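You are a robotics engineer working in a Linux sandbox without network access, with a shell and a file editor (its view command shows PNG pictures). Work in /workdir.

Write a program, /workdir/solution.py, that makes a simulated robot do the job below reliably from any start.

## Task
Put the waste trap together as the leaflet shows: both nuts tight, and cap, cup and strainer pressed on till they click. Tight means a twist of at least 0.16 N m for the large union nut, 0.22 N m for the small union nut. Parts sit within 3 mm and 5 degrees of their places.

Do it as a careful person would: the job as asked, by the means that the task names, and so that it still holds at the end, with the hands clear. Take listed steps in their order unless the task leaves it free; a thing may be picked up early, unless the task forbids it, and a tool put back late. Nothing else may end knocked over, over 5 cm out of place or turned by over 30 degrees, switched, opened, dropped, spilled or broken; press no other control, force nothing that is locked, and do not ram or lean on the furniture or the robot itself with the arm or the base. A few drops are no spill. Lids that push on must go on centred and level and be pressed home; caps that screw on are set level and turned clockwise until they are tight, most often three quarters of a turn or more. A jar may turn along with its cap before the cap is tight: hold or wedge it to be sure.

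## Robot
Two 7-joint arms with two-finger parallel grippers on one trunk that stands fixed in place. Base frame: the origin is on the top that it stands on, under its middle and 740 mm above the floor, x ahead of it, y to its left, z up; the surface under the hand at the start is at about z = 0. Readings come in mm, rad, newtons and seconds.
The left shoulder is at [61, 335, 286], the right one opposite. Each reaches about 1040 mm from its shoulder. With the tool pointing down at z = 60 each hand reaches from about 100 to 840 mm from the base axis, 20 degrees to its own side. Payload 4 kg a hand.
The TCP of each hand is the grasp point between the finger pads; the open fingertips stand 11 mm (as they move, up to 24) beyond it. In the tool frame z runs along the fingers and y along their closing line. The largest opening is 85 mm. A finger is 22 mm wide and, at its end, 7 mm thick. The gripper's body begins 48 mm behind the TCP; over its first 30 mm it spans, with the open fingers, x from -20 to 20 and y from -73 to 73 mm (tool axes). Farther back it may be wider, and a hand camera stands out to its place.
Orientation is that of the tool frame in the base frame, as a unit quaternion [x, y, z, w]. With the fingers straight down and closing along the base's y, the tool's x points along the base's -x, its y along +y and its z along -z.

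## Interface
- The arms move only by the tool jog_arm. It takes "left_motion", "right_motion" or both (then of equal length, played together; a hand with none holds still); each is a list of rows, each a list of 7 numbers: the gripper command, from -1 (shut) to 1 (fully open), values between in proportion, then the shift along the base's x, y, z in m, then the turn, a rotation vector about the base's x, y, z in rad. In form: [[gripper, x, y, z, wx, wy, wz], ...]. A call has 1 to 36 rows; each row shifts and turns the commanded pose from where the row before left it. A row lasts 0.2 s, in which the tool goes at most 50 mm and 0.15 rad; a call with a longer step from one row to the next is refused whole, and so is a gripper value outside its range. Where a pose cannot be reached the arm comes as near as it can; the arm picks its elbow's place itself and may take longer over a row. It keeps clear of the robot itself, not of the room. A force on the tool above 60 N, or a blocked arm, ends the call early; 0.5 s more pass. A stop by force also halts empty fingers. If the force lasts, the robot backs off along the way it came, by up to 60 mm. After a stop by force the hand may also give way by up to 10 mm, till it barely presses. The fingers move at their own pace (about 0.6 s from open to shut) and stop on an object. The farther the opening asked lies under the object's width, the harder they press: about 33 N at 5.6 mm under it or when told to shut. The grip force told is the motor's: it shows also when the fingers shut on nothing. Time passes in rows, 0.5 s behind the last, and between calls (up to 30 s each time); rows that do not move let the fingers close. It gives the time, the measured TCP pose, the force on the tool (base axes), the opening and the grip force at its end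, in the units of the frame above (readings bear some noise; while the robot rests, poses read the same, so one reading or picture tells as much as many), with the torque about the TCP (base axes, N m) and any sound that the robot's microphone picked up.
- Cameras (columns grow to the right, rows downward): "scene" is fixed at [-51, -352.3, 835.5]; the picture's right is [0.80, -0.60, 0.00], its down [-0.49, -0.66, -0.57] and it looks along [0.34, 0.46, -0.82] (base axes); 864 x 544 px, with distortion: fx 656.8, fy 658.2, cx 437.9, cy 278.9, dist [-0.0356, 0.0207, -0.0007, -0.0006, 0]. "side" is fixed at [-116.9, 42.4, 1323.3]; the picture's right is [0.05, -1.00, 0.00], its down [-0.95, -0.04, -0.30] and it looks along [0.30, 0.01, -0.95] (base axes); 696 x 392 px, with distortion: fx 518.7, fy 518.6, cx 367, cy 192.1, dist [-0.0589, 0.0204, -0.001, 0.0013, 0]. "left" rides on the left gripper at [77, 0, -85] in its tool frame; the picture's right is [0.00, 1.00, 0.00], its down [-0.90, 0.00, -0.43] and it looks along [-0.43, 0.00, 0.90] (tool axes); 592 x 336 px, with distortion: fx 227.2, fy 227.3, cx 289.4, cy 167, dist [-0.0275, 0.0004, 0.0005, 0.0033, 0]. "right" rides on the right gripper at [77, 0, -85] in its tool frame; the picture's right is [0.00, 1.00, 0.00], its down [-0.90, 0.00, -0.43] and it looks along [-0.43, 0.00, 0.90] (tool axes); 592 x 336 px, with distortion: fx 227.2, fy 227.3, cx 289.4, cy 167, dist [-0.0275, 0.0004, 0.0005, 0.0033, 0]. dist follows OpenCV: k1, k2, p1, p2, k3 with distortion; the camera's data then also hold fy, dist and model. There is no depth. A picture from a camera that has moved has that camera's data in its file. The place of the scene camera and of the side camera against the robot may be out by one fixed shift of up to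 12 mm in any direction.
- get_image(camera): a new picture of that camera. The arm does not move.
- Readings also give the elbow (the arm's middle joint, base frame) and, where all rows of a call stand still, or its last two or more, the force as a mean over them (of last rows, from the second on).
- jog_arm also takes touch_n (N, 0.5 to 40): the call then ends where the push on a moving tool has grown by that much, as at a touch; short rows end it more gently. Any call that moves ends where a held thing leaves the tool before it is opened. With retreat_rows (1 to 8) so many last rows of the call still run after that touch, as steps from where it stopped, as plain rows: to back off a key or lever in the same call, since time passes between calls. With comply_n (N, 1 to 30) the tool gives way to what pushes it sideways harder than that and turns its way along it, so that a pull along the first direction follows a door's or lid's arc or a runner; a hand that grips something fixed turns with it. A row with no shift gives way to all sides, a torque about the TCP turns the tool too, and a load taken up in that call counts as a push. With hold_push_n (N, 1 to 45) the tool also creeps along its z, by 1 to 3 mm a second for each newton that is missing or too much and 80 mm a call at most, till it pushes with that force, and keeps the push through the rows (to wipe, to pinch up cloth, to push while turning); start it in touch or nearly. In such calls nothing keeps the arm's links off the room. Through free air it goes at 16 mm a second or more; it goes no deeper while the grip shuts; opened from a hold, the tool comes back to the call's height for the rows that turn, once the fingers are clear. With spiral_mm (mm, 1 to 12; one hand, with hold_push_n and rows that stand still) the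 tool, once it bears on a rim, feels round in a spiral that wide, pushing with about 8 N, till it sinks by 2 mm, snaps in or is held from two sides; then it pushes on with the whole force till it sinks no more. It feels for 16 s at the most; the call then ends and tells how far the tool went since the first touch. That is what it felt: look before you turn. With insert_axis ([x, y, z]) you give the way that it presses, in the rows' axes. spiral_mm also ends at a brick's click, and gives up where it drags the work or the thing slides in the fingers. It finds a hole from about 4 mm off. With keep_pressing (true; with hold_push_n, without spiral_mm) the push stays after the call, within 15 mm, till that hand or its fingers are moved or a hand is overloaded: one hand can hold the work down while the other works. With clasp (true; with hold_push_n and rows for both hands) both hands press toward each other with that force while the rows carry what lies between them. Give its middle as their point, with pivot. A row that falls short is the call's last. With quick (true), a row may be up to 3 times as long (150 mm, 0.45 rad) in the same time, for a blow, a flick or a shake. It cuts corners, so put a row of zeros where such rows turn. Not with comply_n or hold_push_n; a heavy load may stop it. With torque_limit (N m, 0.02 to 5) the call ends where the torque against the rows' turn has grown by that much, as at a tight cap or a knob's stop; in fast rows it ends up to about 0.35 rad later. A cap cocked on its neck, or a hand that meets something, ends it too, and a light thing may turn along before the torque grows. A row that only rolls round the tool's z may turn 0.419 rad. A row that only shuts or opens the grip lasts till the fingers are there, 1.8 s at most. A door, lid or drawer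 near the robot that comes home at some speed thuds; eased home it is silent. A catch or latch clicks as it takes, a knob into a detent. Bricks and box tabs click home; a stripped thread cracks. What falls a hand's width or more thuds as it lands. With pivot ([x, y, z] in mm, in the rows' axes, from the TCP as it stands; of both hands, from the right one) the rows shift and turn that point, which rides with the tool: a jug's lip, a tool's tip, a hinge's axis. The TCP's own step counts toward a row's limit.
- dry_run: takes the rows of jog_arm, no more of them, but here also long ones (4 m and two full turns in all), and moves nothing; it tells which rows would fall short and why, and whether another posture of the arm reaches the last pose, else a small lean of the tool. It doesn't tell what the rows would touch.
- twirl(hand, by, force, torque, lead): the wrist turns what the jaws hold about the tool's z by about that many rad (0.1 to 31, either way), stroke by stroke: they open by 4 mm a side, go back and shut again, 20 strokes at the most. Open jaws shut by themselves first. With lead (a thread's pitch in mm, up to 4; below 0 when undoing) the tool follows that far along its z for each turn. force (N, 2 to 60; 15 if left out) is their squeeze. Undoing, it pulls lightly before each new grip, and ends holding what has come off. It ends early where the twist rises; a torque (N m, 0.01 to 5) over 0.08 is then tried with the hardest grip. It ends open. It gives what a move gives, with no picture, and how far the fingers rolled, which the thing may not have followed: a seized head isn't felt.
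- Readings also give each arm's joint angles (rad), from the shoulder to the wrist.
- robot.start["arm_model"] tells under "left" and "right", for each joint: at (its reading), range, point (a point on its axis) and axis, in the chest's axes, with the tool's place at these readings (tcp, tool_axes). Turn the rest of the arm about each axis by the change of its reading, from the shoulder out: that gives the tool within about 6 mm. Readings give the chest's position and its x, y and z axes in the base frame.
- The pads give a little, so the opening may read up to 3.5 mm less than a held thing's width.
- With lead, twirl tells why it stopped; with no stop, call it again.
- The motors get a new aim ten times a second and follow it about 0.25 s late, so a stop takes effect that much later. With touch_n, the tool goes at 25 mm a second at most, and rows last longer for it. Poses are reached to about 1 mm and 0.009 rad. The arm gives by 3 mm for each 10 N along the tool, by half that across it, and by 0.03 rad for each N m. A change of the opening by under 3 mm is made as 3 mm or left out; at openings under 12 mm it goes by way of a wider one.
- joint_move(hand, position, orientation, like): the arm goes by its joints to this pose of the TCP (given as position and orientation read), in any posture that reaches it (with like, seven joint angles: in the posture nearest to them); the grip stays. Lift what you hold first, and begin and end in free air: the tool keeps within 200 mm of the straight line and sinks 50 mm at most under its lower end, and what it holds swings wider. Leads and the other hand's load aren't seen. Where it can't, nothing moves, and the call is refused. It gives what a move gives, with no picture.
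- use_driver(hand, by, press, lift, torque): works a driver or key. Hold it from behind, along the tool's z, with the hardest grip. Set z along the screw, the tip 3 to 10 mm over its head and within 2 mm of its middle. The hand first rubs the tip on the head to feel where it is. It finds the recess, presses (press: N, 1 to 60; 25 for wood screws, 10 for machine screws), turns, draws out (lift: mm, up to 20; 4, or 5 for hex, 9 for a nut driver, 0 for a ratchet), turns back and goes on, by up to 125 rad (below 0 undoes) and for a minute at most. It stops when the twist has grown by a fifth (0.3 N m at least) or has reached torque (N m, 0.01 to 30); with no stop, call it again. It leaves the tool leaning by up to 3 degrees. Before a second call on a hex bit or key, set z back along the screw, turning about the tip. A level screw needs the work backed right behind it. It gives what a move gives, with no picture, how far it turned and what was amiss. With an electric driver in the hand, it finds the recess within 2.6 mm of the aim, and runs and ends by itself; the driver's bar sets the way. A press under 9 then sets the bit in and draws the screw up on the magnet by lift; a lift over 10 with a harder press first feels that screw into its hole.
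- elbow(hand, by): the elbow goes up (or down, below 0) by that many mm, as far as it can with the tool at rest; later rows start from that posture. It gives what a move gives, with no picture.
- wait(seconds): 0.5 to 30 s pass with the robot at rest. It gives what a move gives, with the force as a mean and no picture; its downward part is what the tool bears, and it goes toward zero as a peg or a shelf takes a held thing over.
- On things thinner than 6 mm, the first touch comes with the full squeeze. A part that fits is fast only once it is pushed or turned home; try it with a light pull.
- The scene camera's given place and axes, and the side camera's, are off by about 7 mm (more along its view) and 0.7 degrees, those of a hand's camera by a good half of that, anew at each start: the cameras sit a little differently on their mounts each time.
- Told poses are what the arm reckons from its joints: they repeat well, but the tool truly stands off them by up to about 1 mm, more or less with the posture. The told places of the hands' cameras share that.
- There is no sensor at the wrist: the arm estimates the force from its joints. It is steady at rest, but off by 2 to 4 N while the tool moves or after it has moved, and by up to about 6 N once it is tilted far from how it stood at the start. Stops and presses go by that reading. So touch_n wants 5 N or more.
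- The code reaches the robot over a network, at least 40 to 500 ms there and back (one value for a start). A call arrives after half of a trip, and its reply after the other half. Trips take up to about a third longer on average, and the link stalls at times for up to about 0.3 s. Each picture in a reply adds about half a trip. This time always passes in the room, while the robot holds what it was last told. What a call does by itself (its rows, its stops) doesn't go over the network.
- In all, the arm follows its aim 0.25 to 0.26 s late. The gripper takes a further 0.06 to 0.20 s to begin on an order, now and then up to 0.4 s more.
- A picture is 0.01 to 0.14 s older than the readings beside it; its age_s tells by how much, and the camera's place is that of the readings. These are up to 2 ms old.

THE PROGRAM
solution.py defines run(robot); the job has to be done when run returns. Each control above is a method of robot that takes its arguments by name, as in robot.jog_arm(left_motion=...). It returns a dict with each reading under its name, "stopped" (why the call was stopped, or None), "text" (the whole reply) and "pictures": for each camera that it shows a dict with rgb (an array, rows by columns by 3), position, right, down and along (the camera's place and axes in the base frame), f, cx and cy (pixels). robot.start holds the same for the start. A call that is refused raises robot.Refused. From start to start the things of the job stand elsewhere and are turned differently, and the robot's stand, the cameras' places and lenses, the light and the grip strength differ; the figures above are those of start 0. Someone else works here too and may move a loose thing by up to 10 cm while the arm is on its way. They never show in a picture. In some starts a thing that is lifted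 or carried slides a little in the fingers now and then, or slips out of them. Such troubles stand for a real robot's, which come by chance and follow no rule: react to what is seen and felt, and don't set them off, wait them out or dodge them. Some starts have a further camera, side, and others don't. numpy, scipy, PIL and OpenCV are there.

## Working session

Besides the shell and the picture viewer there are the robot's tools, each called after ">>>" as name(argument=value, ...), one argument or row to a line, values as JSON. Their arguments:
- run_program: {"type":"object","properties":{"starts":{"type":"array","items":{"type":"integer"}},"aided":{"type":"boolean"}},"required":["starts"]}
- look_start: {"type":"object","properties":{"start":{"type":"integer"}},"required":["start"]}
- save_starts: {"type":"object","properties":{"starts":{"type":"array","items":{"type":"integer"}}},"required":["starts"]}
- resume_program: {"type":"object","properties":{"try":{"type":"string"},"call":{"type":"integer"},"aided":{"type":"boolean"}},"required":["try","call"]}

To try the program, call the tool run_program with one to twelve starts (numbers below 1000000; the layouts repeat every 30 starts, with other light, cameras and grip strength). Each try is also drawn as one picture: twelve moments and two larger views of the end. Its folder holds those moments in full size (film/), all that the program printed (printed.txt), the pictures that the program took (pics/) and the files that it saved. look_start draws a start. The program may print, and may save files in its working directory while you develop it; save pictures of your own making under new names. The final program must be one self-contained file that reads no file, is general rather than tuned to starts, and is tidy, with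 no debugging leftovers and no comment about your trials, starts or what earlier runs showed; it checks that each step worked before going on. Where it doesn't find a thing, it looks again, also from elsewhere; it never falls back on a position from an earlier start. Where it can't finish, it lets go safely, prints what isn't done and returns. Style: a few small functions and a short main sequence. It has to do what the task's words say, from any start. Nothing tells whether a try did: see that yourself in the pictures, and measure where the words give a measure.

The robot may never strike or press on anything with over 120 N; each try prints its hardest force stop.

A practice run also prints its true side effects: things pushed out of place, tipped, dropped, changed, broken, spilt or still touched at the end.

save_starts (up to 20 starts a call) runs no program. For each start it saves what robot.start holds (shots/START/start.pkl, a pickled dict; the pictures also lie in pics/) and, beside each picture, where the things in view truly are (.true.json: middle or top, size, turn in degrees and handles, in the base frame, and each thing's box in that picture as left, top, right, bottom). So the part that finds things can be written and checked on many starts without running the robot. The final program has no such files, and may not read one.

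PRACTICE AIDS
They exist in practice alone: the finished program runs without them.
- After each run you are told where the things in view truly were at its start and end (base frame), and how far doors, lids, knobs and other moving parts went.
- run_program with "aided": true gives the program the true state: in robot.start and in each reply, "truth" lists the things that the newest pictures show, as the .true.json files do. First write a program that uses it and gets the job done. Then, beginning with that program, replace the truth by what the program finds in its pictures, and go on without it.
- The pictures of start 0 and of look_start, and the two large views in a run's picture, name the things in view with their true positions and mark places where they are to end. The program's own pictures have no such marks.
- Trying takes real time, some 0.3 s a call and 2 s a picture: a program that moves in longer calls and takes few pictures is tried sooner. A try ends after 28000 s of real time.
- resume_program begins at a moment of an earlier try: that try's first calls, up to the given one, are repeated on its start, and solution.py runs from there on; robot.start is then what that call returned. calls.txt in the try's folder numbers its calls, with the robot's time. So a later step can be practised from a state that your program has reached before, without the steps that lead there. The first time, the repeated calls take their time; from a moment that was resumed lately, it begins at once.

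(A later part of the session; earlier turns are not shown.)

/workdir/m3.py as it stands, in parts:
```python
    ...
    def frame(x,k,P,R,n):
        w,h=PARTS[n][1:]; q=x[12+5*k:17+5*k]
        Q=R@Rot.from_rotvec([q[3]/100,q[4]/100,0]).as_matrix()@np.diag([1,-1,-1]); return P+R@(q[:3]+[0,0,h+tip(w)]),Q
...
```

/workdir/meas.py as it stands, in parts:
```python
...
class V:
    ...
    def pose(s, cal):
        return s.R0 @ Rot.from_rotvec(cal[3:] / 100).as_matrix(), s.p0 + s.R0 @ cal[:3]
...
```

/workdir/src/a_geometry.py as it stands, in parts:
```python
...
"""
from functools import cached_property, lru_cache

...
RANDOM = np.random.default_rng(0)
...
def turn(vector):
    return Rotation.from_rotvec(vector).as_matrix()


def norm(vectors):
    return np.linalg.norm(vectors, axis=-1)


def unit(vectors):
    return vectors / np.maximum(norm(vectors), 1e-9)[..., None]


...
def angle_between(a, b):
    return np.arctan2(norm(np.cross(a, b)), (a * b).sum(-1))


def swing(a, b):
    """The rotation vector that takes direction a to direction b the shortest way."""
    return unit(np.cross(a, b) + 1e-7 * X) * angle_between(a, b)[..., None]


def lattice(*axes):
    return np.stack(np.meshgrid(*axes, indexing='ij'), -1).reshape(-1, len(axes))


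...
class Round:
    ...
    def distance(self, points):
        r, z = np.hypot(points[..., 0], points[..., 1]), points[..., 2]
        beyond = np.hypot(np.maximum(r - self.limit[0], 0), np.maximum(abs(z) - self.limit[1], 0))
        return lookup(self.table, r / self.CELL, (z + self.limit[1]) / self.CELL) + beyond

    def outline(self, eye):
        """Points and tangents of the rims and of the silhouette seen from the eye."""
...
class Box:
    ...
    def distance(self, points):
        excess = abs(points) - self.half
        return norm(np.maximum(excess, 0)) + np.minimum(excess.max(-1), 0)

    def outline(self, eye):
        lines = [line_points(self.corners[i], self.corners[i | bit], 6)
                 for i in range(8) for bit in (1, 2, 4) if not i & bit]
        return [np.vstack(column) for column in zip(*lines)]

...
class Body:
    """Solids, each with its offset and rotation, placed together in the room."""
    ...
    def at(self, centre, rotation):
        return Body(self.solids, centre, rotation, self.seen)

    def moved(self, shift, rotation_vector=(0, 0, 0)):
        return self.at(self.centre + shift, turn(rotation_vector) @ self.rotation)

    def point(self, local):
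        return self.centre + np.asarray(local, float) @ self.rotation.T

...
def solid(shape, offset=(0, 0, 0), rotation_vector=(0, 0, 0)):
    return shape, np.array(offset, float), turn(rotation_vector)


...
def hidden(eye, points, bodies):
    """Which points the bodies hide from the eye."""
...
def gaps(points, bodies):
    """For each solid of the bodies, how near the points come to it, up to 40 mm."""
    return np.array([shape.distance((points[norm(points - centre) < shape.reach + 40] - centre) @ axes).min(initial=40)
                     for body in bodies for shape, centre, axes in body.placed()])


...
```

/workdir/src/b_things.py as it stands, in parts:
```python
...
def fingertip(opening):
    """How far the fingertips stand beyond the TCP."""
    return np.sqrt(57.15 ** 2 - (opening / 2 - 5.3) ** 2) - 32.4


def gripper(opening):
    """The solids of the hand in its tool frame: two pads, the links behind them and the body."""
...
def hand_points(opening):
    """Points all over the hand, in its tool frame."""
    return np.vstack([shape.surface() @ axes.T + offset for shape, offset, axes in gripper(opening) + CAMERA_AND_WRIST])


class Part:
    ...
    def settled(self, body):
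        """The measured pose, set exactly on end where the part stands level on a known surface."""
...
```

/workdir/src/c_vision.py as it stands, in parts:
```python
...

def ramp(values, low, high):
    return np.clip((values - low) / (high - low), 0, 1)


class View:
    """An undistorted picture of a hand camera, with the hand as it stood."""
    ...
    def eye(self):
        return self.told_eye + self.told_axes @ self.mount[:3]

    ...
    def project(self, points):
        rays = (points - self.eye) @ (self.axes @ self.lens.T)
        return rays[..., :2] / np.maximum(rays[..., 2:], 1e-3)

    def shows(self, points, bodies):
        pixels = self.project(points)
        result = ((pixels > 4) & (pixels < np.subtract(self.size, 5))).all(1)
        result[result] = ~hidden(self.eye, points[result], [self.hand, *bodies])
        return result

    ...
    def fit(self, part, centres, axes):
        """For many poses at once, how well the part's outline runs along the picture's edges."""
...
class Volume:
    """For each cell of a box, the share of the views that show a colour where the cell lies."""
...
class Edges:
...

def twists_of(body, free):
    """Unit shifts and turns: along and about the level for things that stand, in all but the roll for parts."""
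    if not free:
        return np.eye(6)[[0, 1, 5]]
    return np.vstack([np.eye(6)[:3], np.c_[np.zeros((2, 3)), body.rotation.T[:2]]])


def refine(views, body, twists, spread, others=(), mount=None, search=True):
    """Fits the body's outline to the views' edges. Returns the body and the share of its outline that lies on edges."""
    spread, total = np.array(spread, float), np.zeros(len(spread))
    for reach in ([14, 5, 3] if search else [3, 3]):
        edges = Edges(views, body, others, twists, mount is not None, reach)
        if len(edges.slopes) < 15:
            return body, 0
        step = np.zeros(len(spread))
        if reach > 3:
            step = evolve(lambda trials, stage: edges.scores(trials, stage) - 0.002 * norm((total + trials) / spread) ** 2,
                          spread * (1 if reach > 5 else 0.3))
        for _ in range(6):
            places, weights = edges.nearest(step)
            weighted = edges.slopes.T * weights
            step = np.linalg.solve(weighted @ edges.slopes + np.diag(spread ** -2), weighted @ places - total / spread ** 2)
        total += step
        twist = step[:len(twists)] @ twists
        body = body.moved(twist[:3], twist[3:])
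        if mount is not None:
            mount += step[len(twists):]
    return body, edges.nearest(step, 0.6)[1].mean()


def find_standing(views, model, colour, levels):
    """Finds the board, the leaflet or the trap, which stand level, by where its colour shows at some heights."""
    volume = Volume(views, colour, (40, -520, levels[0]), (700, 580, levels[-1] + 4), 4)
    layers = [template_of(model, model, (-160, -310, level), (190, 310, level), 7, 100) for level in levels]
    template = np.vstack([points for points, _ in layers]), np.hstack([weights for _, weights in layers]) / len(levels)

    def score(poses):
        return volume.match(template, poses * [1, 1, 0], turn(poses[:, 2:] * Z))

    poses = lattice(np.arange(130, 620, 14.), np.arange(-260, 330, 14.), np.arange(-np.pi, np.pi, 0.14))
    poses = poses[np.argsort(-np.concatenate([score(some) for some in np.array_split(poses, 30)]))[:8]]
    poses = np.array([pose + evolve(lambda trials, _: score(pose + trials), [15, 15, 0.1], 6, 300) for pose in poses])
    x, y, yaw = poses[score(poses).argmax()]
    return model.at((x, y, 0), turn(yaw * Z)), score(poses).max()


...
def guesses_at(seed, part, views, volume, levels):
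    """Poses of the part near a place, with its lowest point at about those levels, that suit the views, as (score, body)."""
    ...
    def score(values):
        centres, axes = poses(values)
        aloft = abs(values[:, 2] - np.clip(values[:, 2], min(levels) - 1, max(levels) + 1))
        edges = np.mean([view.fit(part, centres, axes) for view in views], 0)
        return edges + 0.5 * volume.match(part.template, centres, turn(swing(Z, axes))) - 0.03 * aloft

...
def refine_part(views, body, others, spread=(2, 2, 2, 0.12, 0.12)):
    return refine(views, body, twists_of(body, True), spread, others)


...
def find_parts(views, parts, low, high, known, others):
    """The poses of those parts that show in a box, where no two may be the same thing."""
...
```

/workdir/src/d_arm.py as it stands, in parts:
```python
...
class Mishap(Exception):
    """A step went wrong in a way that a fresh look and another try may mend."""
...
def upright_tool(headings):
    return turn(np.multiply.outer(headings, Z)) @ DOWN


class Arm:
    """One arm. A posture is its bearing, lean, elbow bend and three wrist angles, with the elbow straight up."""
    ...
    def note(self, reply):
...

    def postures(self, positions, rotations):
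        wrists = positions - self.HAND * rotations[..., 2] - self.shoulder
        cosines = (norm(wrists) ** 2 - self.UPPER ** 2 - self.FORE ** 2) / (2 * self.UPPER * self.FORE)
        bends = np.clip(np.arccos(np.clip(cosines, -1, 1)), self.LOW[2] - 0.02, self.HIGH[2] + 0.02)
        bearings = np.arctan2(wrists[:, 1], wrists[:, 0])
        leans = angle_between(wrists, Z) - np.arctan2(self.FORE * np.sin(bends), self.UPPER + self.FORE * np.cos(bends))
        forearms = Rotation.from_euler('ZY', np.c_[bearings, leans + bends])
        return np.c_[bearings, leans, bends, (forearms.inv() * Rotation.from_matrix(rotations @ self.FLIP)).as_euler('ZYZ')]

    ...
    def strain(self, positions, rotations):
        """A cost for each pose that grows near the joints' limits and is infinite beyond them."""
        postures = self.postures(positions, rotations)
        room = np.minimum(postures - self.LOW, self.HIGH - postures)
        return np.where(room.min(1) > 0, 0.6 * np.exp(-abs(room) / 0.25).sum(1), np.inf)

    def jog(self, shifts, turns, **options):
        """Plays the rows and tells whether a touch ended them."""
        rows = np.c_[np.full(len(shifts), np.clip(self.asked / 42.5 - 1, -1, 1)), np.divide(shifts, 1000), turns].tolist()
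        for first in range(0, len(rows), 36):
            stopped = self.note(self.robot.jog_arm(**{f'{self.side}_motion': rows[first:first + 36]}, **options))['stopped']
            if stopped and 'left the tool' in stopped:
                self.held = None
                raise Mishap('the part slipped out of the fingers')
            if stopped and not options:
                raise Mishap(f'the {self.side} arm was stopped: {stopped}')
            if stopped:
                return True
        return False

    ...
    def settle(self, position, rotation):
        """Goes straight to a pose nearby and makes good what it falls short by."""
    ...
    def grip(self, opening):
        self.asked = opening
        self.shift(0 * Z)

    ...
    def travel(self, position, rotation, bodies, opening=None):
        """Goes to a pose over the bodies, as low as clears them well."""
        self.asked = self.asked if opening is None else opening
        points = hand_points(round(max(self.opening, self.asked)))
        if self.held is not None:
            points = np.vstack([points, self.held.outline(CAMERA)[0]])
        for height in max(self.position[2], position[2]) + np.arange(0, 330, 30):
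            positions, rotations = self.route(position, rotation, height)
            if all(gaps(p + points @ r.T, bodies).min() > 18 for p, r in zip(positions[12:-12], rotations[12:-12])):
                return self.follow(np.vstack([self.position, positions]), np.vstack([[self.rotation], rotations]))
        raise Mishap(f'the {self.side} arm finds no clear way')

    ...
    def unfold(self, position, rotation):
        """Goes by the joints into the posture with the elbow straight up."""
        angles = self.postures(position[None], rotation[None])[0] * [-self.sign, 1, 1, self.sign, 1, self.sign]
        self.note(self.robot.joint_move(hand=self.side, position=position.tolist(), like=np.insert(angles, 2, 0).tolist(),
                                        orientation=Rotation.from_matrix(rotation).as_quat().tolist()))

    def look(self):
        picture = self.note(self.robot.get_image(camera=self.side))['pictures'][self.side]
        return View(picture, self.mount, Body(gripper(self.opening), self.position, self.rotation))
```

```bash
cd /workdir; cat > src/e_scene.py <<'E'


# ---------------------------------------------------------------- knowing where things are

HEADINGS = np.arange(0, 2 * np.pi, np.pi / 12)
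SWEEP = [(307, 60, 0), (327, 338, 0.6), (350, 57, 1.6), (424, 113, 3.0), (408, 284, 3.5), (350, 303, 4.7)]
TABLE = np.array([[110, -500, -8], [610, 540, 104]])


def cheapest(costs, surcharge):
    """The index and total of the cheapest choice. The surcharge is dear to work out, so it is asked only while it can matter."""
    best, least = None, np.inf
    for i in np.argsort(costs):
        if costs[i] >= least:
            break
        total = costs[i] + surcharge(i)
        if total < least:
            best, least = i, total
    return best, least


class Scene:
    """The arms, and where the things were last seen. The trap's body grows by each part that is done."""

    def __init__(self, robot):
        self.arms = [Arm(robot, 'left', 1), Arm(robot, 'right', -1)]
        self.arm, self.trap, self.props, self.loose, self.done = None, None, [], {}, []

    def seat(self, part):
        return part.at(self.trap.point(part.seat))

    def top(self):
        return max([113] + [part.seat[2] + part.shape.half for part in self.done])

    def things(self, but=None):
        return [self.trap] * bool(self.trap) + self.clutter(but)

    def clutter(self, but=None):
        return self.props + [body for part, body in self.loose.items() if part is not but]

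    def obstacles(self, but=None):
        return [FURNITURE, *self.things(but)]

    def use(self, arm):
        """Parks the arm that was at work, unless it is this one."""
        if self.arm not in (arm, None):
            self.arm.travel(*self.arm.parking(), self.obstacles(), 85)
        self.arm = arm

    def look_round(self, place, count, distance=80, subject=None):
        """Views of a place from well different sides."""
        arm, views = self.arm, []
        headings, asides, heights = lattice(HEADINGS[::2], [-35, 0, 60], distance + np.array([0, 40, 100, 160])).T
        rotations = upright_tool(headings)
        positions = place - asides[:, None] * rotations[..., 0] + heights[:, None] * Z
        eyes = positions + rotations @ CAMERA
        costs = norm(eyes - place) / 60 + arm.strain(positions, rotations)
        probes = place + 20 * np.c_[np.cos(HEADINGS), np.sin(HEADINGS), 0 * HEADINGS + 0.3]

        @lru_cache(None)
        def drawback(i):
            if gaps(positions[i] + arm.points(85) @ rotations[i].T, self.obstacles()).min() < 20:
                return np.inf
            return 5 * hidden(eyes[i], probes, self.things(subject)).mean()

        for _ in range(count):
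            best, _ = cheapest(costs + 0.15 * arm.effort(positions, rotations), drawback)
            if best is None:
                raise Mishap('there is no room to look')
            arm.travel(positions[best], rotations[best], self.obstacles(), None if arm.held else 85)
            views.append(arm.look())
            costs = costs + 5 * np.exp(-angle_between(eyes - place, eyes[best] - place) / 0.45)
        return views

    def sweep(self, arm, shift):
        """Views of an arm's half of the table."""
        self.use(arm)
        for x, y, heading in SWEEP:
            position = np.array([x, arm.sign * y, max(210, self.top() + 60)]) + shift * [1, arm.sign, 1]
            arm.travel(position, upright_tool(arm.sign * heading), self.obstacles(), 85)
            yield arm.look()

    def calibrate(self, views):
        """Finds the trap and, from how it looks from all sides, how the working arm's camera sits."""
        self.trap = find_standing(views, self.trap or TRAP, 'neutral', (14, 74, 106))
        close = [view for x in (0, 100) for view in self.look_round(self.trap.point((x, 0, self.top())), 2, 45)]
        own = [view for view in views + close if view.mount is self.arm.mount]
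        for _ in range(2):
            self.trap, quality = refine(own, self.trap, STANDING, [4, 4, 0.04, 3, 3, 7, 0.01, 0.01, 0.01], self.clutter(), self.arm.mount)
        if quality < 0.35:
            self.arm.mount[:] = 0
            raise Mishap('the trap does not show clearly')

    def survey(self, shift=0 * Z):
        """Looks over the whole table with both arms."""
        views, self.loose = [], {}
        for arm in sorted(self.arms, key=lambda each: each is not self.arm):
            views += self.sweep(arm, shift)
            if not arm.mount.any():
                self.calibrate(views)
        self.track_trap(views)
        board = refine(views, find_standing(views, BOARD, 'green', (7,)), STANDING, [4, 4, 0.02], [self.trap])[0]
        leaflet = refine(views, find_standing(views, LEAFLET, 'neutral', (2,)), STANDING, [6, 8, 0.02], [self.trap])[0]
        self.props = [board if board.rotation[0, 0] > 0 else board.moved(0, np.pi * Z), leaflet]
        self.update(views, *TABLE)

    def search(self, place):
        """Looks afresh at what lies round a place."""
        views = self.look_round(np.r_[place[:2], 20], 6, 170)
        self.track_trap(views)
        self.update(views, *np.clip(np.r_[place[:2], 0] + np.outer([-170, 170], [1, 1, 1]), *TABLE))

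    def update(self, views, low, high):
        found = find_parts(views, [part for part in PARTS if part not in self.done], low, high,
                           [self.trap, self.props[1]], [self.trap, *self.props])
        self.loose.update(found)

    def track_trap(self, views, others=()):
        """Follows the trap's small shifts, and looks for it again if it isn't where it was."""
        trap, quality = refine(views, self.trap, STANDING, [3, 3, 0.04], [*others, *self.clutter()])
        if quality < 0.3:
            views = self.look_round(self.trap.point((45, 0, 60)), 5, self.top() + 30)
            trap = find_standing(views, self.trap, 'neutral', (14, 74, 106))
            trap, quality = refine(views, trap, STANDING, [4, 4, 0.04])
        if quality < 0.3:
            raise Mishap('the trap does not show clearly')
        self.trap = trap

    def confirm(self, part, views):
        """Measures a loose part again in close views, the last of which has to show it by itself."""
        body, _ = refine_part(views, self.loose[part], self.things(part), (3, 3, 2, 0.08, 0.08))
        if agreement(views[-1:], body, self.things(part)) < 0.25:
            del self.loose[part]
            raise Mishap('it is no longer where it was seen', body.centre)
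        self.loose[part] = part.settled(body)

    def inspect(self, part):
        """Looks for the part on the trap, and notes where it is."""
        views = self.look_round(self.seat(part).centre, 3, 60, part)
        self.loose.pop(part, None)
        self.track_trap(views, [self.seat(part)])
        seat = self.seat(part)
        body, quality = refine_part(views, seat, self.things(), (1.5, 1.5, 3, 0.06, 0.06))
        if quality < 0.4:
            volume = Volume(views, part.colour, seat.centre - [70, 70, 50], seat.centre + [70, 70, 130], 2.5)
            levels = np.arange(seat.centre[2] - part.shape.half, self.top() + 4, 3)
            fits = [refine_part(views, guess, self.things()) for _, guess in guesses_at(seat.centre[:2], part, views, volume, levels)]
            body, quality = max([(body, quality), *fits], key=lambda fit: fit[1])
        if quality < 0.3:
            raise Mishap('it does not show on the trap', seat.centre)
        self.loose[part] = part.settled(body)

    def offset(self, part):
        """How far a part is beside its seat, above it, and tilted."""
        body = self.loose[part]
        shift = body.centre - self.seat(part).centre
        return norm(shift[:2]), shift[2], angle_between(body.axis, Z)

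    def finish(self, part):
        del self.loose[part]
        self.done.append(part)
        self.trap = Body([solid(part.shape, part.seat), *self.trap.solids], self.trap.centre, self.trap.rotation, self.trap.seen + 1)
E
cat > src/f_plan.py <<'E'


# ---------------------------------------------------------------- choosing how to hold and to place

Grasp = namedtuple('Grasp', 'arm position rotation width opening')
APPROACH = 55


def crowding(points, bodies):
    """A cost that grows as the points come near the bodies' solids and is infinite where they touch."""
    nearest = gaps(points, bodies)
    return 2 * np.exp(-nearest / 4).sum() if nearest.min() > 0.6 else np.inf


def swept(position, rotation, opening):
    """The points that the hand passes on its way down and along its fingers to a pose."""
    way = [-back * rotation[:, 2] + up * Z for back, up in ((0, 0), (12, 0), (30, 0), (APPROACH, 0), (APPROACH, 40), (0, 40))]
    return (position + np.array(way)[:, None] + hand_points(round(opening)) @ rotation.T).reshape(-1, 3)


def holding(held, centre, on_side=False):
    """Tool poses, one for each heading, that put a held body upright, or on its side, with its centre there."""
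    rotations = upright_tool(HEADINGS)
    axes = rotations @ held.axis
    rotations = turn(swing(axes, unit(axes * [1, 1, 0]) if on_side else Z)) @ rotations
    return centre - rotations @ held.centre, rotations


def best_pose(arm, positions, rotations, opening, bodies, rise=APPROACH):
    """The pose that suits the arm best and that the open hand can reach and leave, as (cost, position, rotation)."""
    costs = (arm.strain(positions, rotations) + arm.strain(positions + rise * Z, rotations)
             + 0.05 * arm.effort(positions, rotations) + np.where(rotations[:, 2, 2] < -0.45, 0, np.inf))
    best, cost = cheapest(costs, lambda i: crowding(swept(positions[i], rotations[i], opening), bodies))
    return cost, positions[best or 0], rotations[best or 0]


def hover_height(scene, part):
    """How far above its seat a part is held while it is lined up."""
    return scene.top() + 22 + part.shape.half - part.seat[2]


def plan_placing(scene, arm, part, held, opening):
    return best_pose(arm, *holding(held, scene.seat(part).centre + part.travel * Z), opening,
                     scene.obstacles(part), hover_height(scene, part))


def grasp_poses(part, body):
    """Tool poses all round a part, with their widths, openings and what speaks against them."""
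    choices, spins, pitches, depths, slacks = lattice(
        range(len(part.grips)), HEADINGS, np.radians(range(-150, 151, 15)), [1, 0.55], [16, 8]).T
    heights, widths, beyond, asides = np.array(part.grips)[choices.astype(int)].T
    level = unit(np.cross(Z, body.axis) + 1e-6 * Y)
    rotations = np.c_[np.cross(level, body.axis), level, body.axis] @ upright_tool(spins) @ turn(pitches[:, None] * Y)
    positions = (body.centre + (heights - part.shape.half)[:, None] * body.axis + asides[:, None] * rotations[..., 1]
                 + (beyond * depths - fingertip(widths))[:, None] * rotations[..., 2])
    slants = angle_between(rotations[..., 2], -Z)
    costs = (4 * abs(pitches) + 1.5 * slants + 3 * abs(rotations[:, 2, 1]) + 3 * (1 - depths) + (16 - slacks) / 8 + 3 * choices
             + np.where(slants < 1, 0, np.inf))
    return positions, rotations, widths, widths + slacks, costs


def plan_grasp(scene, part):
    """The best way to take a part, if at all possible so that it can go straight onto the trap."""
    body, others = scene.loose[part], scene.obstacles(part)
    positions, rotations, widths, openings, costs = grasp_poses(part, body)

    @lru_cache(None)
    def placing(arm, centre, axis, opening):
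        cost = plan_placing(scene, arm, part, part.at(centre, np.array(axis)), opening)[0]
        return min(cost, 15 if axis[2] < -0.45 else 30)

    def surcharge(arm, i):
        position, rotation = positions[i], rotations[i]
        hand = np.vstack([swept(position, rotation, openings[i]), position + hand_points(round(widths[i] + 4)) @ rotation.T])
        cost = crowding(hand, others) + 0.3 * crowding(hand, [body])
        centre, axis = (body.centre - position) @ rotation, body.axis @ rotation
        return cost if cost == np.inf else cost + placing(arm, tuple(centre.round()), tuple(axis.round(2)), openings[i])

    plans = []
    for arm in scene.arms:
        reach = arm.strain(positions, rotations) + arm.strain(positions - APPROACH * rotations[..., 2], rotations)
        change = 1.5 * (arm is not scene.arm) + 0.05 * arm.effort(positions, rotations)
        plans.append((arm, *cheapest(costs + reach + change, lambda i: surcharge(arm, i))))
    arm, best, _ = min(plans, key=lambda plan: plan[2])
    if best is None:
        raise Mishap('the fingers find no room round it', body.centre)
    return Grasp(arm, positions[best], rotations[best], widths[best], openings[best])


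def plan_parking(scene, part, opening):
    """Where to set the held part down: on a free, level spot, upright if the hand allows and else on its side."""
    arm, board = scene.arm, scene.props[0]
    spots = lattice(np.arange(230, 440, 25.), np.arange(-300, 330, 25.), LEVELS[:2])
    rim = (part.shape.reach + 12) * np.c_[np.cos(HEADINGS), np.sin(HEADINGS), 0 * HEADINGS]
    for on_side in (False, True):
        for spot in spots[np.argsort(norm(spots - arm.position))]:
            borne = (board.distance(spot * [1, 1, 0] + rim + 4 * Z) < 0) == (spot[2] > 0)
            if borne.all() and gaps(spot + rim + 20 * Z, scene.things(part)).min() > 15:
                centre = spot + (part.shape.radius if on_side else part.shape.half) * Z
                cost, position, rotation = best_pose(arm, *holding(arm.held, centre, on_side), opening, scene.obstacles(part))
                if cost < 6:
                    return position, rotation
    raise Mishap('there is no free spot to set it down')
E
cat > src/g_job.py <<'E'


# ---------------------------------------------------------------- the steps

def pick_up(scene, part):
    scene.use(plan_grasp(scene, part).arm)
    views = scene.look_round(scene.loose[part].centre, 2, 70, part)
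    scene.confirm(part, views)
    grasp = plan_grasp(scene, part)
    arm, planned = grasp.arm, scene.loose[part]
    scene.use(arm)
    arm.travel(grasp.position - APPROACH * grasp.rotation[:, 2], grasp.rotation, scene.obstacles(), grasp.opening)
    scene.confirm(part, views + [arm.look()])
    body = scene.loose[part]
    position = grasp.position + body.centre - planned.centre
    arm.settle(position - APPROACH * grasp.rotation[:, 2], grasp.rotation)
    arm.shift(position - arm.position, step=5, touch_n=7)
    if norm(position - arm.position) > 3:
        raise Mishap('the fingers met something on their way', body.centre)
    arm.grip(grasp.width - 3.5 if part in RINGS else 0)
    if not -6 < arm.opening - grasp.width < 3:
        raise Mishap('the fingers did not close on it', body.centre)
    del scene.loose[part]
    arm.held = body.at((body.centre - grasp.position - body.centre + planned.centre) @ grasp.rotation, grasp.rotation.T @ body.rotation)
    arm.shift(25 * Z, step=10)


def let_go(arm):
    arm.held = None
    arm.grip(arm.opening + 12)
    arm.shift(-30 * arm.rotation[:, 2])


def set_down(scene, part):
    arm = scene.arm
    position, rotation = plan_parking(scene, part, arm.opening + 12)
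    arm.travel(position + 30 * Z, rotation, scene.obstacles())
    arm.shift(-45 * Z, step=4, touch_n=5)
    scene.loose[part] = part.settled(arm.load())
    let_go(arm)


def measure_load(scene, view):
    """Measures how the part lies in the fingers."""
    arm = scene.arm
    twists = np.kron(np.eye(2), arm.rotation.T)[:5]
    body, quality = refine([view], arm.load(), twists, [2, 0.8, 3, 0.03, 0.08])
    if quality < 0.25:
        raise Mishap('it does not lie in the fingers as it should')
    arm.held = body.at((body.centre - arm.position) @ arm.rotation, arm.rotation.T @ body.rotation)


def line_up(scene, part):
    """Brings the held part upright over its seat, by views that show both."""
    arm = scene.arm
    for _ in range(4):
        view = arm.look()
        measure_load(scene, view)
        scene.track_trap([view], [arm.load()])
        tilt = swing(arm.load().axis, Z)
        rotation = turn(tilt * (norm(tilt) > 0.035)) @ arm.rotation
        position = scene.seat(part).centre + hover_height(scene, part) * Z - rotation @ arm.held.centre
        error = norm((position - arm.position)[:2])
        if error > 15:
            arm.travel(position, rotation, scene.obstacles())
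        arm.settle(position, rotation)
        if error < 2 and norm(tilt) < 0.06:
            return
    raise Mishap('it does not line up with its seat')


def lower(scene, part):
    """Lowers the held part to where it rests, feeling round for the way where it is held up."""
    arm = scene.arm

    def left():
        return arm.load().centre[2] - part.seat[2] - part.travel

    for _ in range(3):
        arm.shift(-(left() + 1.5) * Z, step=5, touch_n=6)
        if left() < 3:
            return True
        arm.jog([0 * Z] * 2, [0 * Z] * 2, hold_push_n=10, spiral_mm=4, insert_axis=[0, 0, -1])
    return left() < 3


def put_on(scene, part):
    """Takes the held part to the trap, or sets it down for a better grasp. Tells whether it is on the trap."""
    arm = scene.arm
    cost, position, rotation = plan_placing(scene, arm, part, arm.held, arm.opening + 12)
    if cost == np.inf:
        set_down(scene, part)
        return False
    arm.travel(position + (hover_height(scene, part) - part.travel) * Z, rotation, scene.obstacles())
    line_up(scene, part)
    arm.sounds.clear()
    if not lower(scene, part) and part not in (*RINGS, GASKET):
        raise Mishap('it does not go on')
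    scene.loose[part] = arm.load()
    let_go(arm)
    return True


def reach_down(scene, part, opening, tips):
    """Brings the upright hand down the part's axis until the fingertips touch or are at that height."""
    arm = scene.arm
    goal = np.r_[scene.seat(part).centre[:2], tips + fingertip(opening)]
    rise = max(scene.top(), scene.loose[part].centre[2] + part.shape.reach) + 12 - tips
    cost, position, rotation = best_pose(arm, np.tile(goal, (len(HEADINGS), 1)), upright_tool(HEADINGS), opening,
                                         [FURNITURE, *scene.clutter(part)], rise)
    if cost == np.inf:
        raise Mishap('the hand cannot get over it')
    arm.travel(position + rise * Z, rotation, scene.obstacles(), opening)
    arm.settle(position + rise * Z, rotation)
    arm.shift(-rise * Z, step=5, touch_n=6)
    return rise


def press(scene, part):
    """Pushes the part home with the fingertips."""
    arm, (opening, height) = scene.arm, part.push
    rise = reach_down(scene, part, opening, part.seat[2] - part.shape.half + height - 1)
    arm.jog([0 * Z] * 10, [0 * Z] * 10, hold_push_n=34 if part in CLICKING else 8)
    arm.shift(rise * Z)
    return part not in CLICKING or any('snap' in sound or 'click' in sound for sound in arm.sounds)


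def screw(scene, part):
    """Turns the nut clockwise until it is tight."""
    arm, (height, width, beyond, _) = scene.arm, part.grips[0]
    bottom = scene.loose[part].centre[2] - part.shape.half
    rise = reach_down(scene, part, width + 10, bottom + height - beyond + 1)
    tight = False
    for _ in range(3):
        if not tight:
            reply = arm.note(arm.robot.twirl(hand=arm.side, by=15, force=15, torque=0.35, lead=2.5))
            tight = 'torque asked' in reply['text']
    arm.asked = width + 10
    arm.shift(rise * Z)
    return tight


def engaged(scene, part):
    """Whether the part is so far onto its place that pushing or turning takes it home."""
    beside, above, tilt = scene.offset(part)
    return beside < 5 and (above < 9 and tilt < 0.1 or part in (*RINGS, GASKET))


def seated(scene, part):
    beside, above, tilt = scene.offset(part)
    return np.hypot(beside, above) < 2.2 and tilt < 0.07


def advance(scene, part):
    """Takes a part as far toward its seat as it goes in one try."""
    if part not in scene.loose:
        scene.survey(RANDOM.uniform([-40, -40, 0], [0, 80, 60]))
    if part not in scene.loose:
        raise Mishap('it is nowhere to be seen')
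    fresh = not engaged(scene, part)
    if fresh:
        pick_up(scene, part)
        if not put_on(scene, part):
            return
    fast = screw(scene, part) if part in NUTS else press(scene, part) if part in CLICKING or not fresh else True
    scene.inspect(part)
    if fast and seated(scene, part):
        scene.finish(part)


def recover(scene, part, mishap):
    """Frees the hand and looks afresh at where things went wrong."""
    arm = scene.arm
    place = mishap.args[1] if len(mishap.args) > 1 else arm.position
    if arm.held:
        arm.shift(max(0, scene.seat(part).centre[2] + hover_height(scene, part) - arm.load().centre[2]) * Z)
        set_down(scene, part)
    else:
        let_go(arm)
        scene.search(place)


def install(scene, part):
    mishap = None
    for _ in range(8):
        try:
            if mishap:
                recover(scene, part, mishap)
            mishap = None
            advance(scene, part)
        except Mishap as trouble:
            mishap = trouble
            print(f'{part.name}: {mishap.args[0]}')
        if part in scene.done:
            return True
    return False


def run(robot):
    scene = Scene(robot)
    for arm in scene.arms:
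        arm.unfold(*arm.parking())
    scene.survey()
    for part in PARTS:
        if not install(scene, part):
            break
    scene.use(None)
    print('not done:', [part.name for part in PARTS if part not in scene.done])
E
python - <<'E'
p='/workdir/src/d_arm.py'; s=open(p).read()
s=s.replace('''    def postures(self, positions''','''    def points(self, opening):
        """Points all over the hand and what it holds, in the tool frame."""
        if self.held:
            return np.vstack([hand_points(round(self.opening)), self.held.outline(CAMERA)[0]])
        return hand_points(round(opening))

    def parking(self):
        return np.array([310, 540 * self.sign, 340.0]), upright_tool(self.sign * 2.2)

    def postures(self, positions''')
s=s.replace('''    def jog(self''','''    def effort(self, positions, rotations):
        """About how many seconds it takes to get to each pose."""
        changes = self.postures(positions, rotations) - self.postures(self.position[None], self.rotation[None])
        return abs(changes[:, 5]) / 0.7 + norm(positions - self.position) / 200

    def jog(self''')
s=s.replace('''        points = hand_points(round(max(self.opening, self.asked)))
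        if self.held is not None:
            points = np.vstack([points, self.held.outline(CAMERA)[0]])
''','''        points = self.points(max(self.opening, self.asked))
''')
open(p,'w').write(s)
p='/workdir/src/a_geometry.py'; s=open(p).read()
s=s.replace("from functools","from collections import namedtuple\nfrom functools")
open(p,'w').write(s)
p='/workdir/src/c_vision.py'; s=open(p).read()
i=s.index("def twists_of"); j=s.index("def refine(")
s=s[:i]+s[j:]
s=s.replace("def ramp(","STANDING = np.eye(6)[[0, 1, 5]]  # the shifts and the turn that are open to a thing that stands level\n\n\ndef ramp(")
s=s.replace('''    return refine(views, body, twists_of(body, True), spread, others)
''','''    twists = np.vstack([np.eye(6)[:3], np.c_[np.zeros((2, 3)), body.rotation.T[:2]]])
    return refine(views, body, twists, spread, others)


def agreement(views, body, others):
    """The share of a body's outline that lies on the views' edges, if it may shift a little."""
    return refine(views, body, np.eye(6)[:3], [1, 1, 0.5], others, search=False)[1]
''')
s=s.replace("return model.at((x, y, 0), turn(yaw * Z)), score(poses).max()","return model.at((x, y, 0), turn(yaw * Z))")
open(p,'w').write(s)
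E
cat > dev.py <<'E'
import pickle, glob, json, sys, time, os
os.environ.setdefault('OPENBLAS_NUM_THREADS','1')
SRC=''.join(open(f).read() for f in sorted(glob.glob('/workdir/src/*.py')))
open('/tmp/SRC.py','w').write(SRC)
exec(compile(SRC,'/tmp/SRC.py','exec'))
exec(open('/workdir/devtools.py').read())
E
cat > devtools.py <<'E'
np.set_printoptions(precision=2,suppress=True,linewidth=160,legacy='1.25')
SHORT=dict(hose=HOSE,pipe=PIPE,red=RED,blue=BLUE,lnut=LARGE_NUT,snut=SMALL_NUT,cap=CAP,cup=CUP,gasket=GASKET,strainer=STRAINER)
NAME={p:k for k,p in SHORT.items()}
FULL={**{k:p.name for k,p in SHORT.items()},'trap':'bottle trap','board':'green work board','leaflet':'waste trap leaflet'}
def load(run):
    o=pickle.load(open(f'/workdir/runs/{run}/out.pkl','rb')); mounts={'left':np.zeros(6),'right':np.zeros(6)}; T={}; views=[]
    for x in o:
        v=View(x['pic'],mounts[x['side']],Body(gripper(x['w']),x['P'],x['R'])); v.side=x['side']; v.tag=x['tag']; views.append(v); T.update(x['truth'])
    return views,{k:T[f] for k,f in FULL.items() if f in T},mounts
def draw(v,bodies,box=None,z=3,occ=(),col=(255,0,255),centre=None,size=60,show=True):
    if centre is not None:
        u=v.project(np.array(centre,float)); box=(int(np.clip(u[0],-500,1500)-size),int(np.clip(u[1],-500,1500)-size),2*size,2*size)
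    if box is None: box=(0,0,*v.size)
    im=cv2.warpAffine(v.rgb[:,:,::-1].copy(),np.array([[z,0,-box[0]*z],[0,z,-box[1]*z]],float),(int(box[2]*z),int(box[3]*z)),flags=cv2.INTER_CUBIC)
    for b in bodies:
        P,_=Body(b.solids,b.centre,b.rotation).outline(v.eye)
        if show: P=P[v.shows(P,[*bodies,*occ])]
        for p in np.clip((v.project(P)-box[:2])*z,-1e4,1e4): cv2.circle(im,(int(p[0]*8),int(p[1]*8)),7,col,-1,cv2.LINE_AA,3)
    return im
def sheet(ims,cols,name='a'):
    ims=list(ims)
    while len(ims)%cols: ims.append(ims[0]*0)
    cv2.imwrite(f'/workdir/v/{name}.png',np.vstack([np.hstack(ims[i:i+cols]) for i in range(0,len(ims),cols)]))
def true_trap(t):
    a=np.radians(t['yaw']); R=turn(a*Z)
    return TRAP.at(np.array([*t['centre'][:2],0])+R@[-45,-1,0],R)
def old_scene(run):
    views,T,m=load(run); S=pickle.load(open('/workdir/scene.pkl','rb'))[run]
    for k in m: m[k][:]=S[0][k]
    tr,bo,le=[B.at(*x) for B,x in zip((TRAP,BOARD,LEAFLET),S[1:])]
    return views,T,(tr,bo if bo.rotation[0,0]>0 else bo.moved(0,np.pi*Z),le)
tiltof=lambda b: round(float(np.degrees(angle_between(b.axis,Z))),1)
yawof=lambda b: round(float(np.degrees(np.arctan2(b.rotation[1,0],b.rotation[0,0]))),1)
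E
cat > t4.py <<'E'
from dev import *
start=pickle.load(open('shots/0/start.pkl','rb'))
class Fake: pass
rb=Fake(); rb.start=start
for run in sys.argv[1:]:
    views,T,(tr,bo,le)=old_scene(run); t=time.time()
    F=find_parts(views,PARTS,*TABLE,[tr,le],[tr,bo,le]); print(run,time.time()-t)
    sc=Scene(rb); sc.trap=tr; sc.props=[bo,le]; sc.loose=F; sc.arm=sc.arms[0]
    for p in PARTS:
        if p not in F: print(NAME[p],'MISSING'); continue
        t=time.time(); b=F[p]
        g=plan_grasp(sc,p); sc.arm=g.arm
        print(NAME[p],b.centre-T[NAME[p]]['centre'],tiltof(b),T[NAME[p]]['tilt'],'|',g.arm.side,'slant',np.degrees(angle_between(g.rotation[:,2],-Z)).round(),'pitch',np.degrees(angle_between(g.rotation[:,2],-b.axis)).round(),g.opening-g.width,g.arm.postures(g.position[None],g.rotation[None])[0],round(time.time()-t,1))
        sc.finish(p)
E
python t4.py 023_start8 023_start11 023_start12 023_start17
```

```text
023_start8 56.15335488319397
hose [-0.99  0.15  0.  ] 0.0 0 | left slant 0.0 pitch 0.0 16.0 [-0.74  0.79  1.52  0.    0.84  1.62] 2.0
pipe [-0.74  0.98 -0.5 ] 0.0 0 | left slant 0.0 pitch 0.0 16.0 [-0.2   0.59  1.94  0.    0.61  1.63] 1.3
red [-1.15 -0.05 -0.5 ] 0.0 0 | left slant 0.0 pitch 0.0 16.0 [-0.95  0.75  1.74  0.    0.65  0.88] 10.5
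blue [-1.05  0.42 -0.5 ] 0.0 0 | left slant 0.0 pitch 0.0 16.0 [-0.29  0.57  2.25 -0.    0.32 -0.29] 8.7
lnut [-1.84  1.22 -0.5 ] 0.0 0 | right slant 0.0 pitch 0.0 16.0 [ 1.23  0.99  1.15  0.    1.   -1.38] 2.1
snut [ 0.25 -0.2  -0.5 ] 0.0 0 | right slant 0.0 pitch 0.0 16.0 [ 0.62  0.61  2.08  0.    0.46 -1.47] 1.5
cap [-1.2   0.09  0.  ] 0.0 0 | left slant 0.0 pitch 0.0 16.0 [-1.2   0.77  1.67  0.    0.7   1.42] 4.1
cup [-0.89  1.08  0.25] 72.2 73 | left slant 42.0 pitch 30.0 16.0 [ 0.74  0.88  1.83 -0.59  1.07 -0.35] 1.6
gasket [-0.66  1.55 -3.08] 6.8 0 | right slant 7.0 pitch 0.0 15.999999999999998 [ 1.23  1.17  0.72 -0.05  1.14 -1.2 ] 10.0
strainer [-0.27  0.16 -0.35] 20.8 21 | right slant 21.0 pitch 0.0 16.0 [0.04 0.61 2.16 0.81 0.51 0.83] 2.1
023_start11 52.34556436538696
hose [ 0.13 -0.5   1.53] 51.5 52 | left slant 7.0 pitch 45.0 16.0 [-0.78  1.16  0.73 -0.08  1.33  2.38] 5.9
pipe [-0.74  0.32  1.02] 47.4 47 | left slant 11.0 pitch 45.0 16.0 [-0.32  0.75  1.67  0.21  0.85  2.48] 4.1
red [-1.04 -0.8  -0.5 ] 0.0 0 | left slant 0.0 pitch 0.0 16.0 [-1.17  0.75  1.76  0.    0.64  1.45] 8.8
blue [-1.04 -0.47 -0.5 ] 0.0 0 | right slant 0.0 pitch 0.0 16.0 [ 1.08  0.95  1.26  0.    0.93 -1.54] 11.7
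lnut [-1.33 -0.4  -0.5 ] 0.0 0 | right slant 0.0 pitch 0.0 16.0 [ 1.2   0.88  1.4  -0.    0.86 -0.63] 3.0
snut [-0.88 -0.85  0.68] 12.9 15 | left slant 13.0 pitch 0.0 16.0 [-1.43  0.79  1.66  0.36  0.67  1.52] 2.5
cap [-0.35 -0.11  0.  ] 0.0 0 | left slant 0.0 pitch 0.0 16.0 [-1.08  0.91  1.34  0.    0.9   1.54] 2.6
cup [-0.82 -0.13  0.  ] 0.0 0 | left slant 0.0 pitch 0.0 16.0 [-0.17  0.5   2.21 -0.    0.43  1.66] 0.7
gasket [-1.23 -0.37 -0.5 ] 0.0 0 | right slant 0.0 pitch 0.0 15.999999999999998 [ 1.15  1.07  0.96 -0.    1.12 -0.16] 6.5
strainer [-0.42 -0.26  1.6 ] 19.2 18 | right slant 19.0 pitch 0.0 16.0 [-0.16  0.52  2.47  1.06  0.38  0.41] 2.9
023_start12 56.654433488845825
hose [-0.15 -0.77  0.  ] 0.0 0 | left slant 0.0 pitch 0.0 16.0 [-0.94  0.87  1.33 -0.    0.94  1.42] 1.6
pipe [-0.12 -0.14 -0.5 ] 0.0 0 | left slant 0.0 pitch 0.0 16.0 [-0.63  0.61  1.9  -0.    0.63  1.46] 1.0
red [-1.2   0.22 -0.5 ] 0.0 0 | left slant 0.0 pitch 0.0 16.0 [-1.25  0.87  1.45  0.    0.82  1.63] 6.9
blue [-0.79 -0.44 -0.5 ] 0.0 0 | right slant 0.0 pitch 0.0 16.0 [ 1.12  0.83  1.55  0.    0.76 -1.5 ] 10.3
lnut [-1.62 -0.14 -0.5 ] 0.0 0 | right slant 0.0 pitch 0.0 16.0 [ 1.26  0.77  1.66  0.    0.71 -0.57] 3.1
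snut [-0.58 -0.76  0.74] 17.8 18 | left slant 18.0 pitch 0.0 16.0 [-1.58  0.8   1.68  0.5   0.68  1.32] 3.1
cap [-0.82 -0.95  0.  ] 0.0 0 | left slant 0.0 pitch 0.0 16.0 [-1.09  0.9   1.36  0.    0.88  2.06] 3.8
cup [-0.95 -0.53  0.  ] 0.0 0 | left slant 0.0 pitch 0.0 16.0 [-0.35  0.55  2.11  0.    0.49  1.48] 0.8
gasket [-1.01 -0.75 -0.5 ] 0.0 0 | right slant 0.0 pitch 0.0 15.999999999999998 [ 1.22  0.96  1.2   0.    0.98 -1.39] 8.3
strainer [-0.55 -0.62  0.  ] 0.0 0 | right slant 0.0 pitch 0.0 16.0 [ 0.19  0.52  2.23  0.    0.4  -1.65] 3.5
023_start17 56.792147636413574
hose [-0.55  0.42  0.  ] 0.0 0 | left slant 0.0 pitch 0.0 16.0 [-1.01  1.2   0.59  0.    1.36  1.61] 2.6
pipe [-0.54  0.2  -0.5 ] 0.0 0 | left slant 0.0 pitch 0.0 16.0 [-0.51  0.65  1.8   0.    0.69  1.58] 1.0
red [-0.15 -0.25 -0.5 ] 0.0 0 | right slant 0.0 pitch 0.0 16.0 [-0.1   0.62  2.14  0.    0.38 -1.67] 7.2
blue [-1.13  0.73 -0.5 ] 0.0 0 | right slant 0.0 pitch 0.0 16.0 [ 1.    0.82  1.58  0.    0.74 -1.62] 9.8
lnut [-0.6  -0.03  0.36] 14.2 16 | right slant 14.0 pitch 0.0 16.0 [ 1.44  0.75  1.78 -0.43  0.62 -1.36] 2.7
snut [-0.39 -0.46 -0.5 ] 0.0 0 | left slant 0.0 pitch 0.0 16.0 [-1.17  0.94  1.25  0.    0.95  0.93] 3.3
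cap [-1.43 -0.18 -0.18] 90.7 90 | right slant 46.0 pitch 45.0 16.0 [ 0.83  0.89  2.43 -1.08  0.7   0.22] 4.3
cup [-0.73  0.19  0.  ] 0.0 0 | right slant 0.0 pitch 0.0 16.0 [ 1.    1.03  0.99  0.    1.12 -1.62] 0.7
gasket [-1.86 -0.41 -0.5 ] 0.0 0 | right slant 0.0 pitch 0.0 15.999999999999998 [ 1.13  0.91  1.33  0.    0.91 -1.49] 7.1
strainer [-0.36 -0.38  0.  ] 0.0 0 | right slant 0.0 pitch 0.0 16.0 [ 0.12  0.48  2.32  0.    0.34 -1.45] 3.7
```

```bash
cd /workdir; python -m cProfile -s cumtime t4.py 023_start12 | grep -v "^ *$" | sed -n 12,60p | cut -c1-140
```

```text
         17809448 function calls (17793105 primitive calls) in 109.864 seconds
   Ordered by: cumulative time
   ncalls  tottime  percall  cumtime  percall filename:lineno(function)
    397/1    0.009    0.000  109.866  109.866 {built-in method builtins.exec}
        1    0.002    0.002  109.866  109.866 t4.py:1(<module>)
        1    0.003    0.003   68.482   68.482 SRC.py:608(find_parts)
       74    0.005    0.000   55.534    0.750 SRC.py:595(candidates_for)
       10    0.002    0.000   39.260    3.926 SRC.py:991(plan_grasp)
    67/20    0.014    0.000   38.884    1.944 SRC.py:777(cheapest)
     1368    0.007    0.000   38.873    0.028 SRC.py:1012(<lambda>)
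     1368    0.137    0.000   38.867    0.028 SRC.py:1001(surcharge)
     3374    0.058    0.000   37.964    0.011 SRC.py:938(crowding)
     3374   10.289    0.003   37.882    0.011 SRC.py:192(gaps)
      124    0.113    0.001   29.638    0.239 SRC.py:554(guesses_at)
     3100    0.199    0.000   28.297    0.009 SRC.py:560(score)
   803636   23.721    0.000   23.721    0.000 {method 'reduce' of 'numpy.ufunc' objects}
   375828    0.580    0.000   22.914    0.000 SRC.py:24(norm)
      500    0.419    0.001   22.700    0.045 SRC.py:445(evolve)
    17075   14.072    0.001   22.588    0.001 SRC.py:395(fit)
   375828    4.619    0.000   22.271    0.000 _linalg.py:2623(norm)
     2604    0.026    0.000   16.494    0.006 SRC.py:571(<lambda>)
       64    0.001    0.000   14.876    0.232 SRC.py:585(refine_part)
       64    0.049    0.001   14.871    0.232 SRC.py:499(refine)
     3880    0.124    0.000   14.198    0.004 SRC.py:368(shows)
     4130    4.992    0.001   14.063    0.003 SRC.py:176(hidden)
        3    2.921    0.974   12.916    4.305 SRC.py:423(__init__)
       47    0.001    0.000   10.592    0.225 SRC.py:996(placing)
       47    0.001    0.000   10.573    0.225 SRC.py:971(plan_placing)
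       47    0.002    0.000   10.550    0.224 SRC.py:958(best_pose)
      638    0.006    0.000   10.450    0.016 SRC.py:962(<lambda>)
    86296    1.930    0.000   10.273    0.000 SRC.py:115(distance)
      192    0.058    0.000    9.371    0.049 SRC.py:461(__init__)
     1152    0.270    0.000    9.276    0.008 SRC.py:470(measure)
     2970    7.913    0.003    7.913    0.003 {warpPerspective}
      124    0.020    0.000    7.569    0.061 SRC.py:578(best_views)
     3700    6.622    0.002    7.454    0.002 SRC.py:437(match)
    76377    1.786    0.000    5.422    0.000 SRC.py:49(lookup)
    89826    0.077    0.000    5.068    0.000 {method 'max' of 'numpy.ndarray' objects}
    89826    0.044    0.000    4.990    0.000 _methods.py:41(_amax)
     1024    0.035    0.000    4.707    0.005 SRC.py:508(<lambda>)
     1024    0.896    0.001    4.629    0.005 SRC.py:485(scores)
    74201    1.676    0.000    4.146    0.000 SRC.py:80(distance)
    64947    1.229    0.000    4.032    0.000 numeric.py:1556(cross)
       10    0.093    0.009    3.427    0.343 SRC.py:543(seeds_in)
    76399    2.889    0.000    2.889    0.000 {remap}
   198541    0.693    0.000    2.587    0.000 numeric.py:1482(moveaxis)
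       57    0.006    0.000    2.406    0.042 __init__.py:1(<module>)
    21080    0.168    0.000    1.839    0.000 SRC.py:36(angle_between)
    490/1    0.005    0.000    1.818    1.818 <frozen importlib._bootstrap>:1349(_find_and_load)
```

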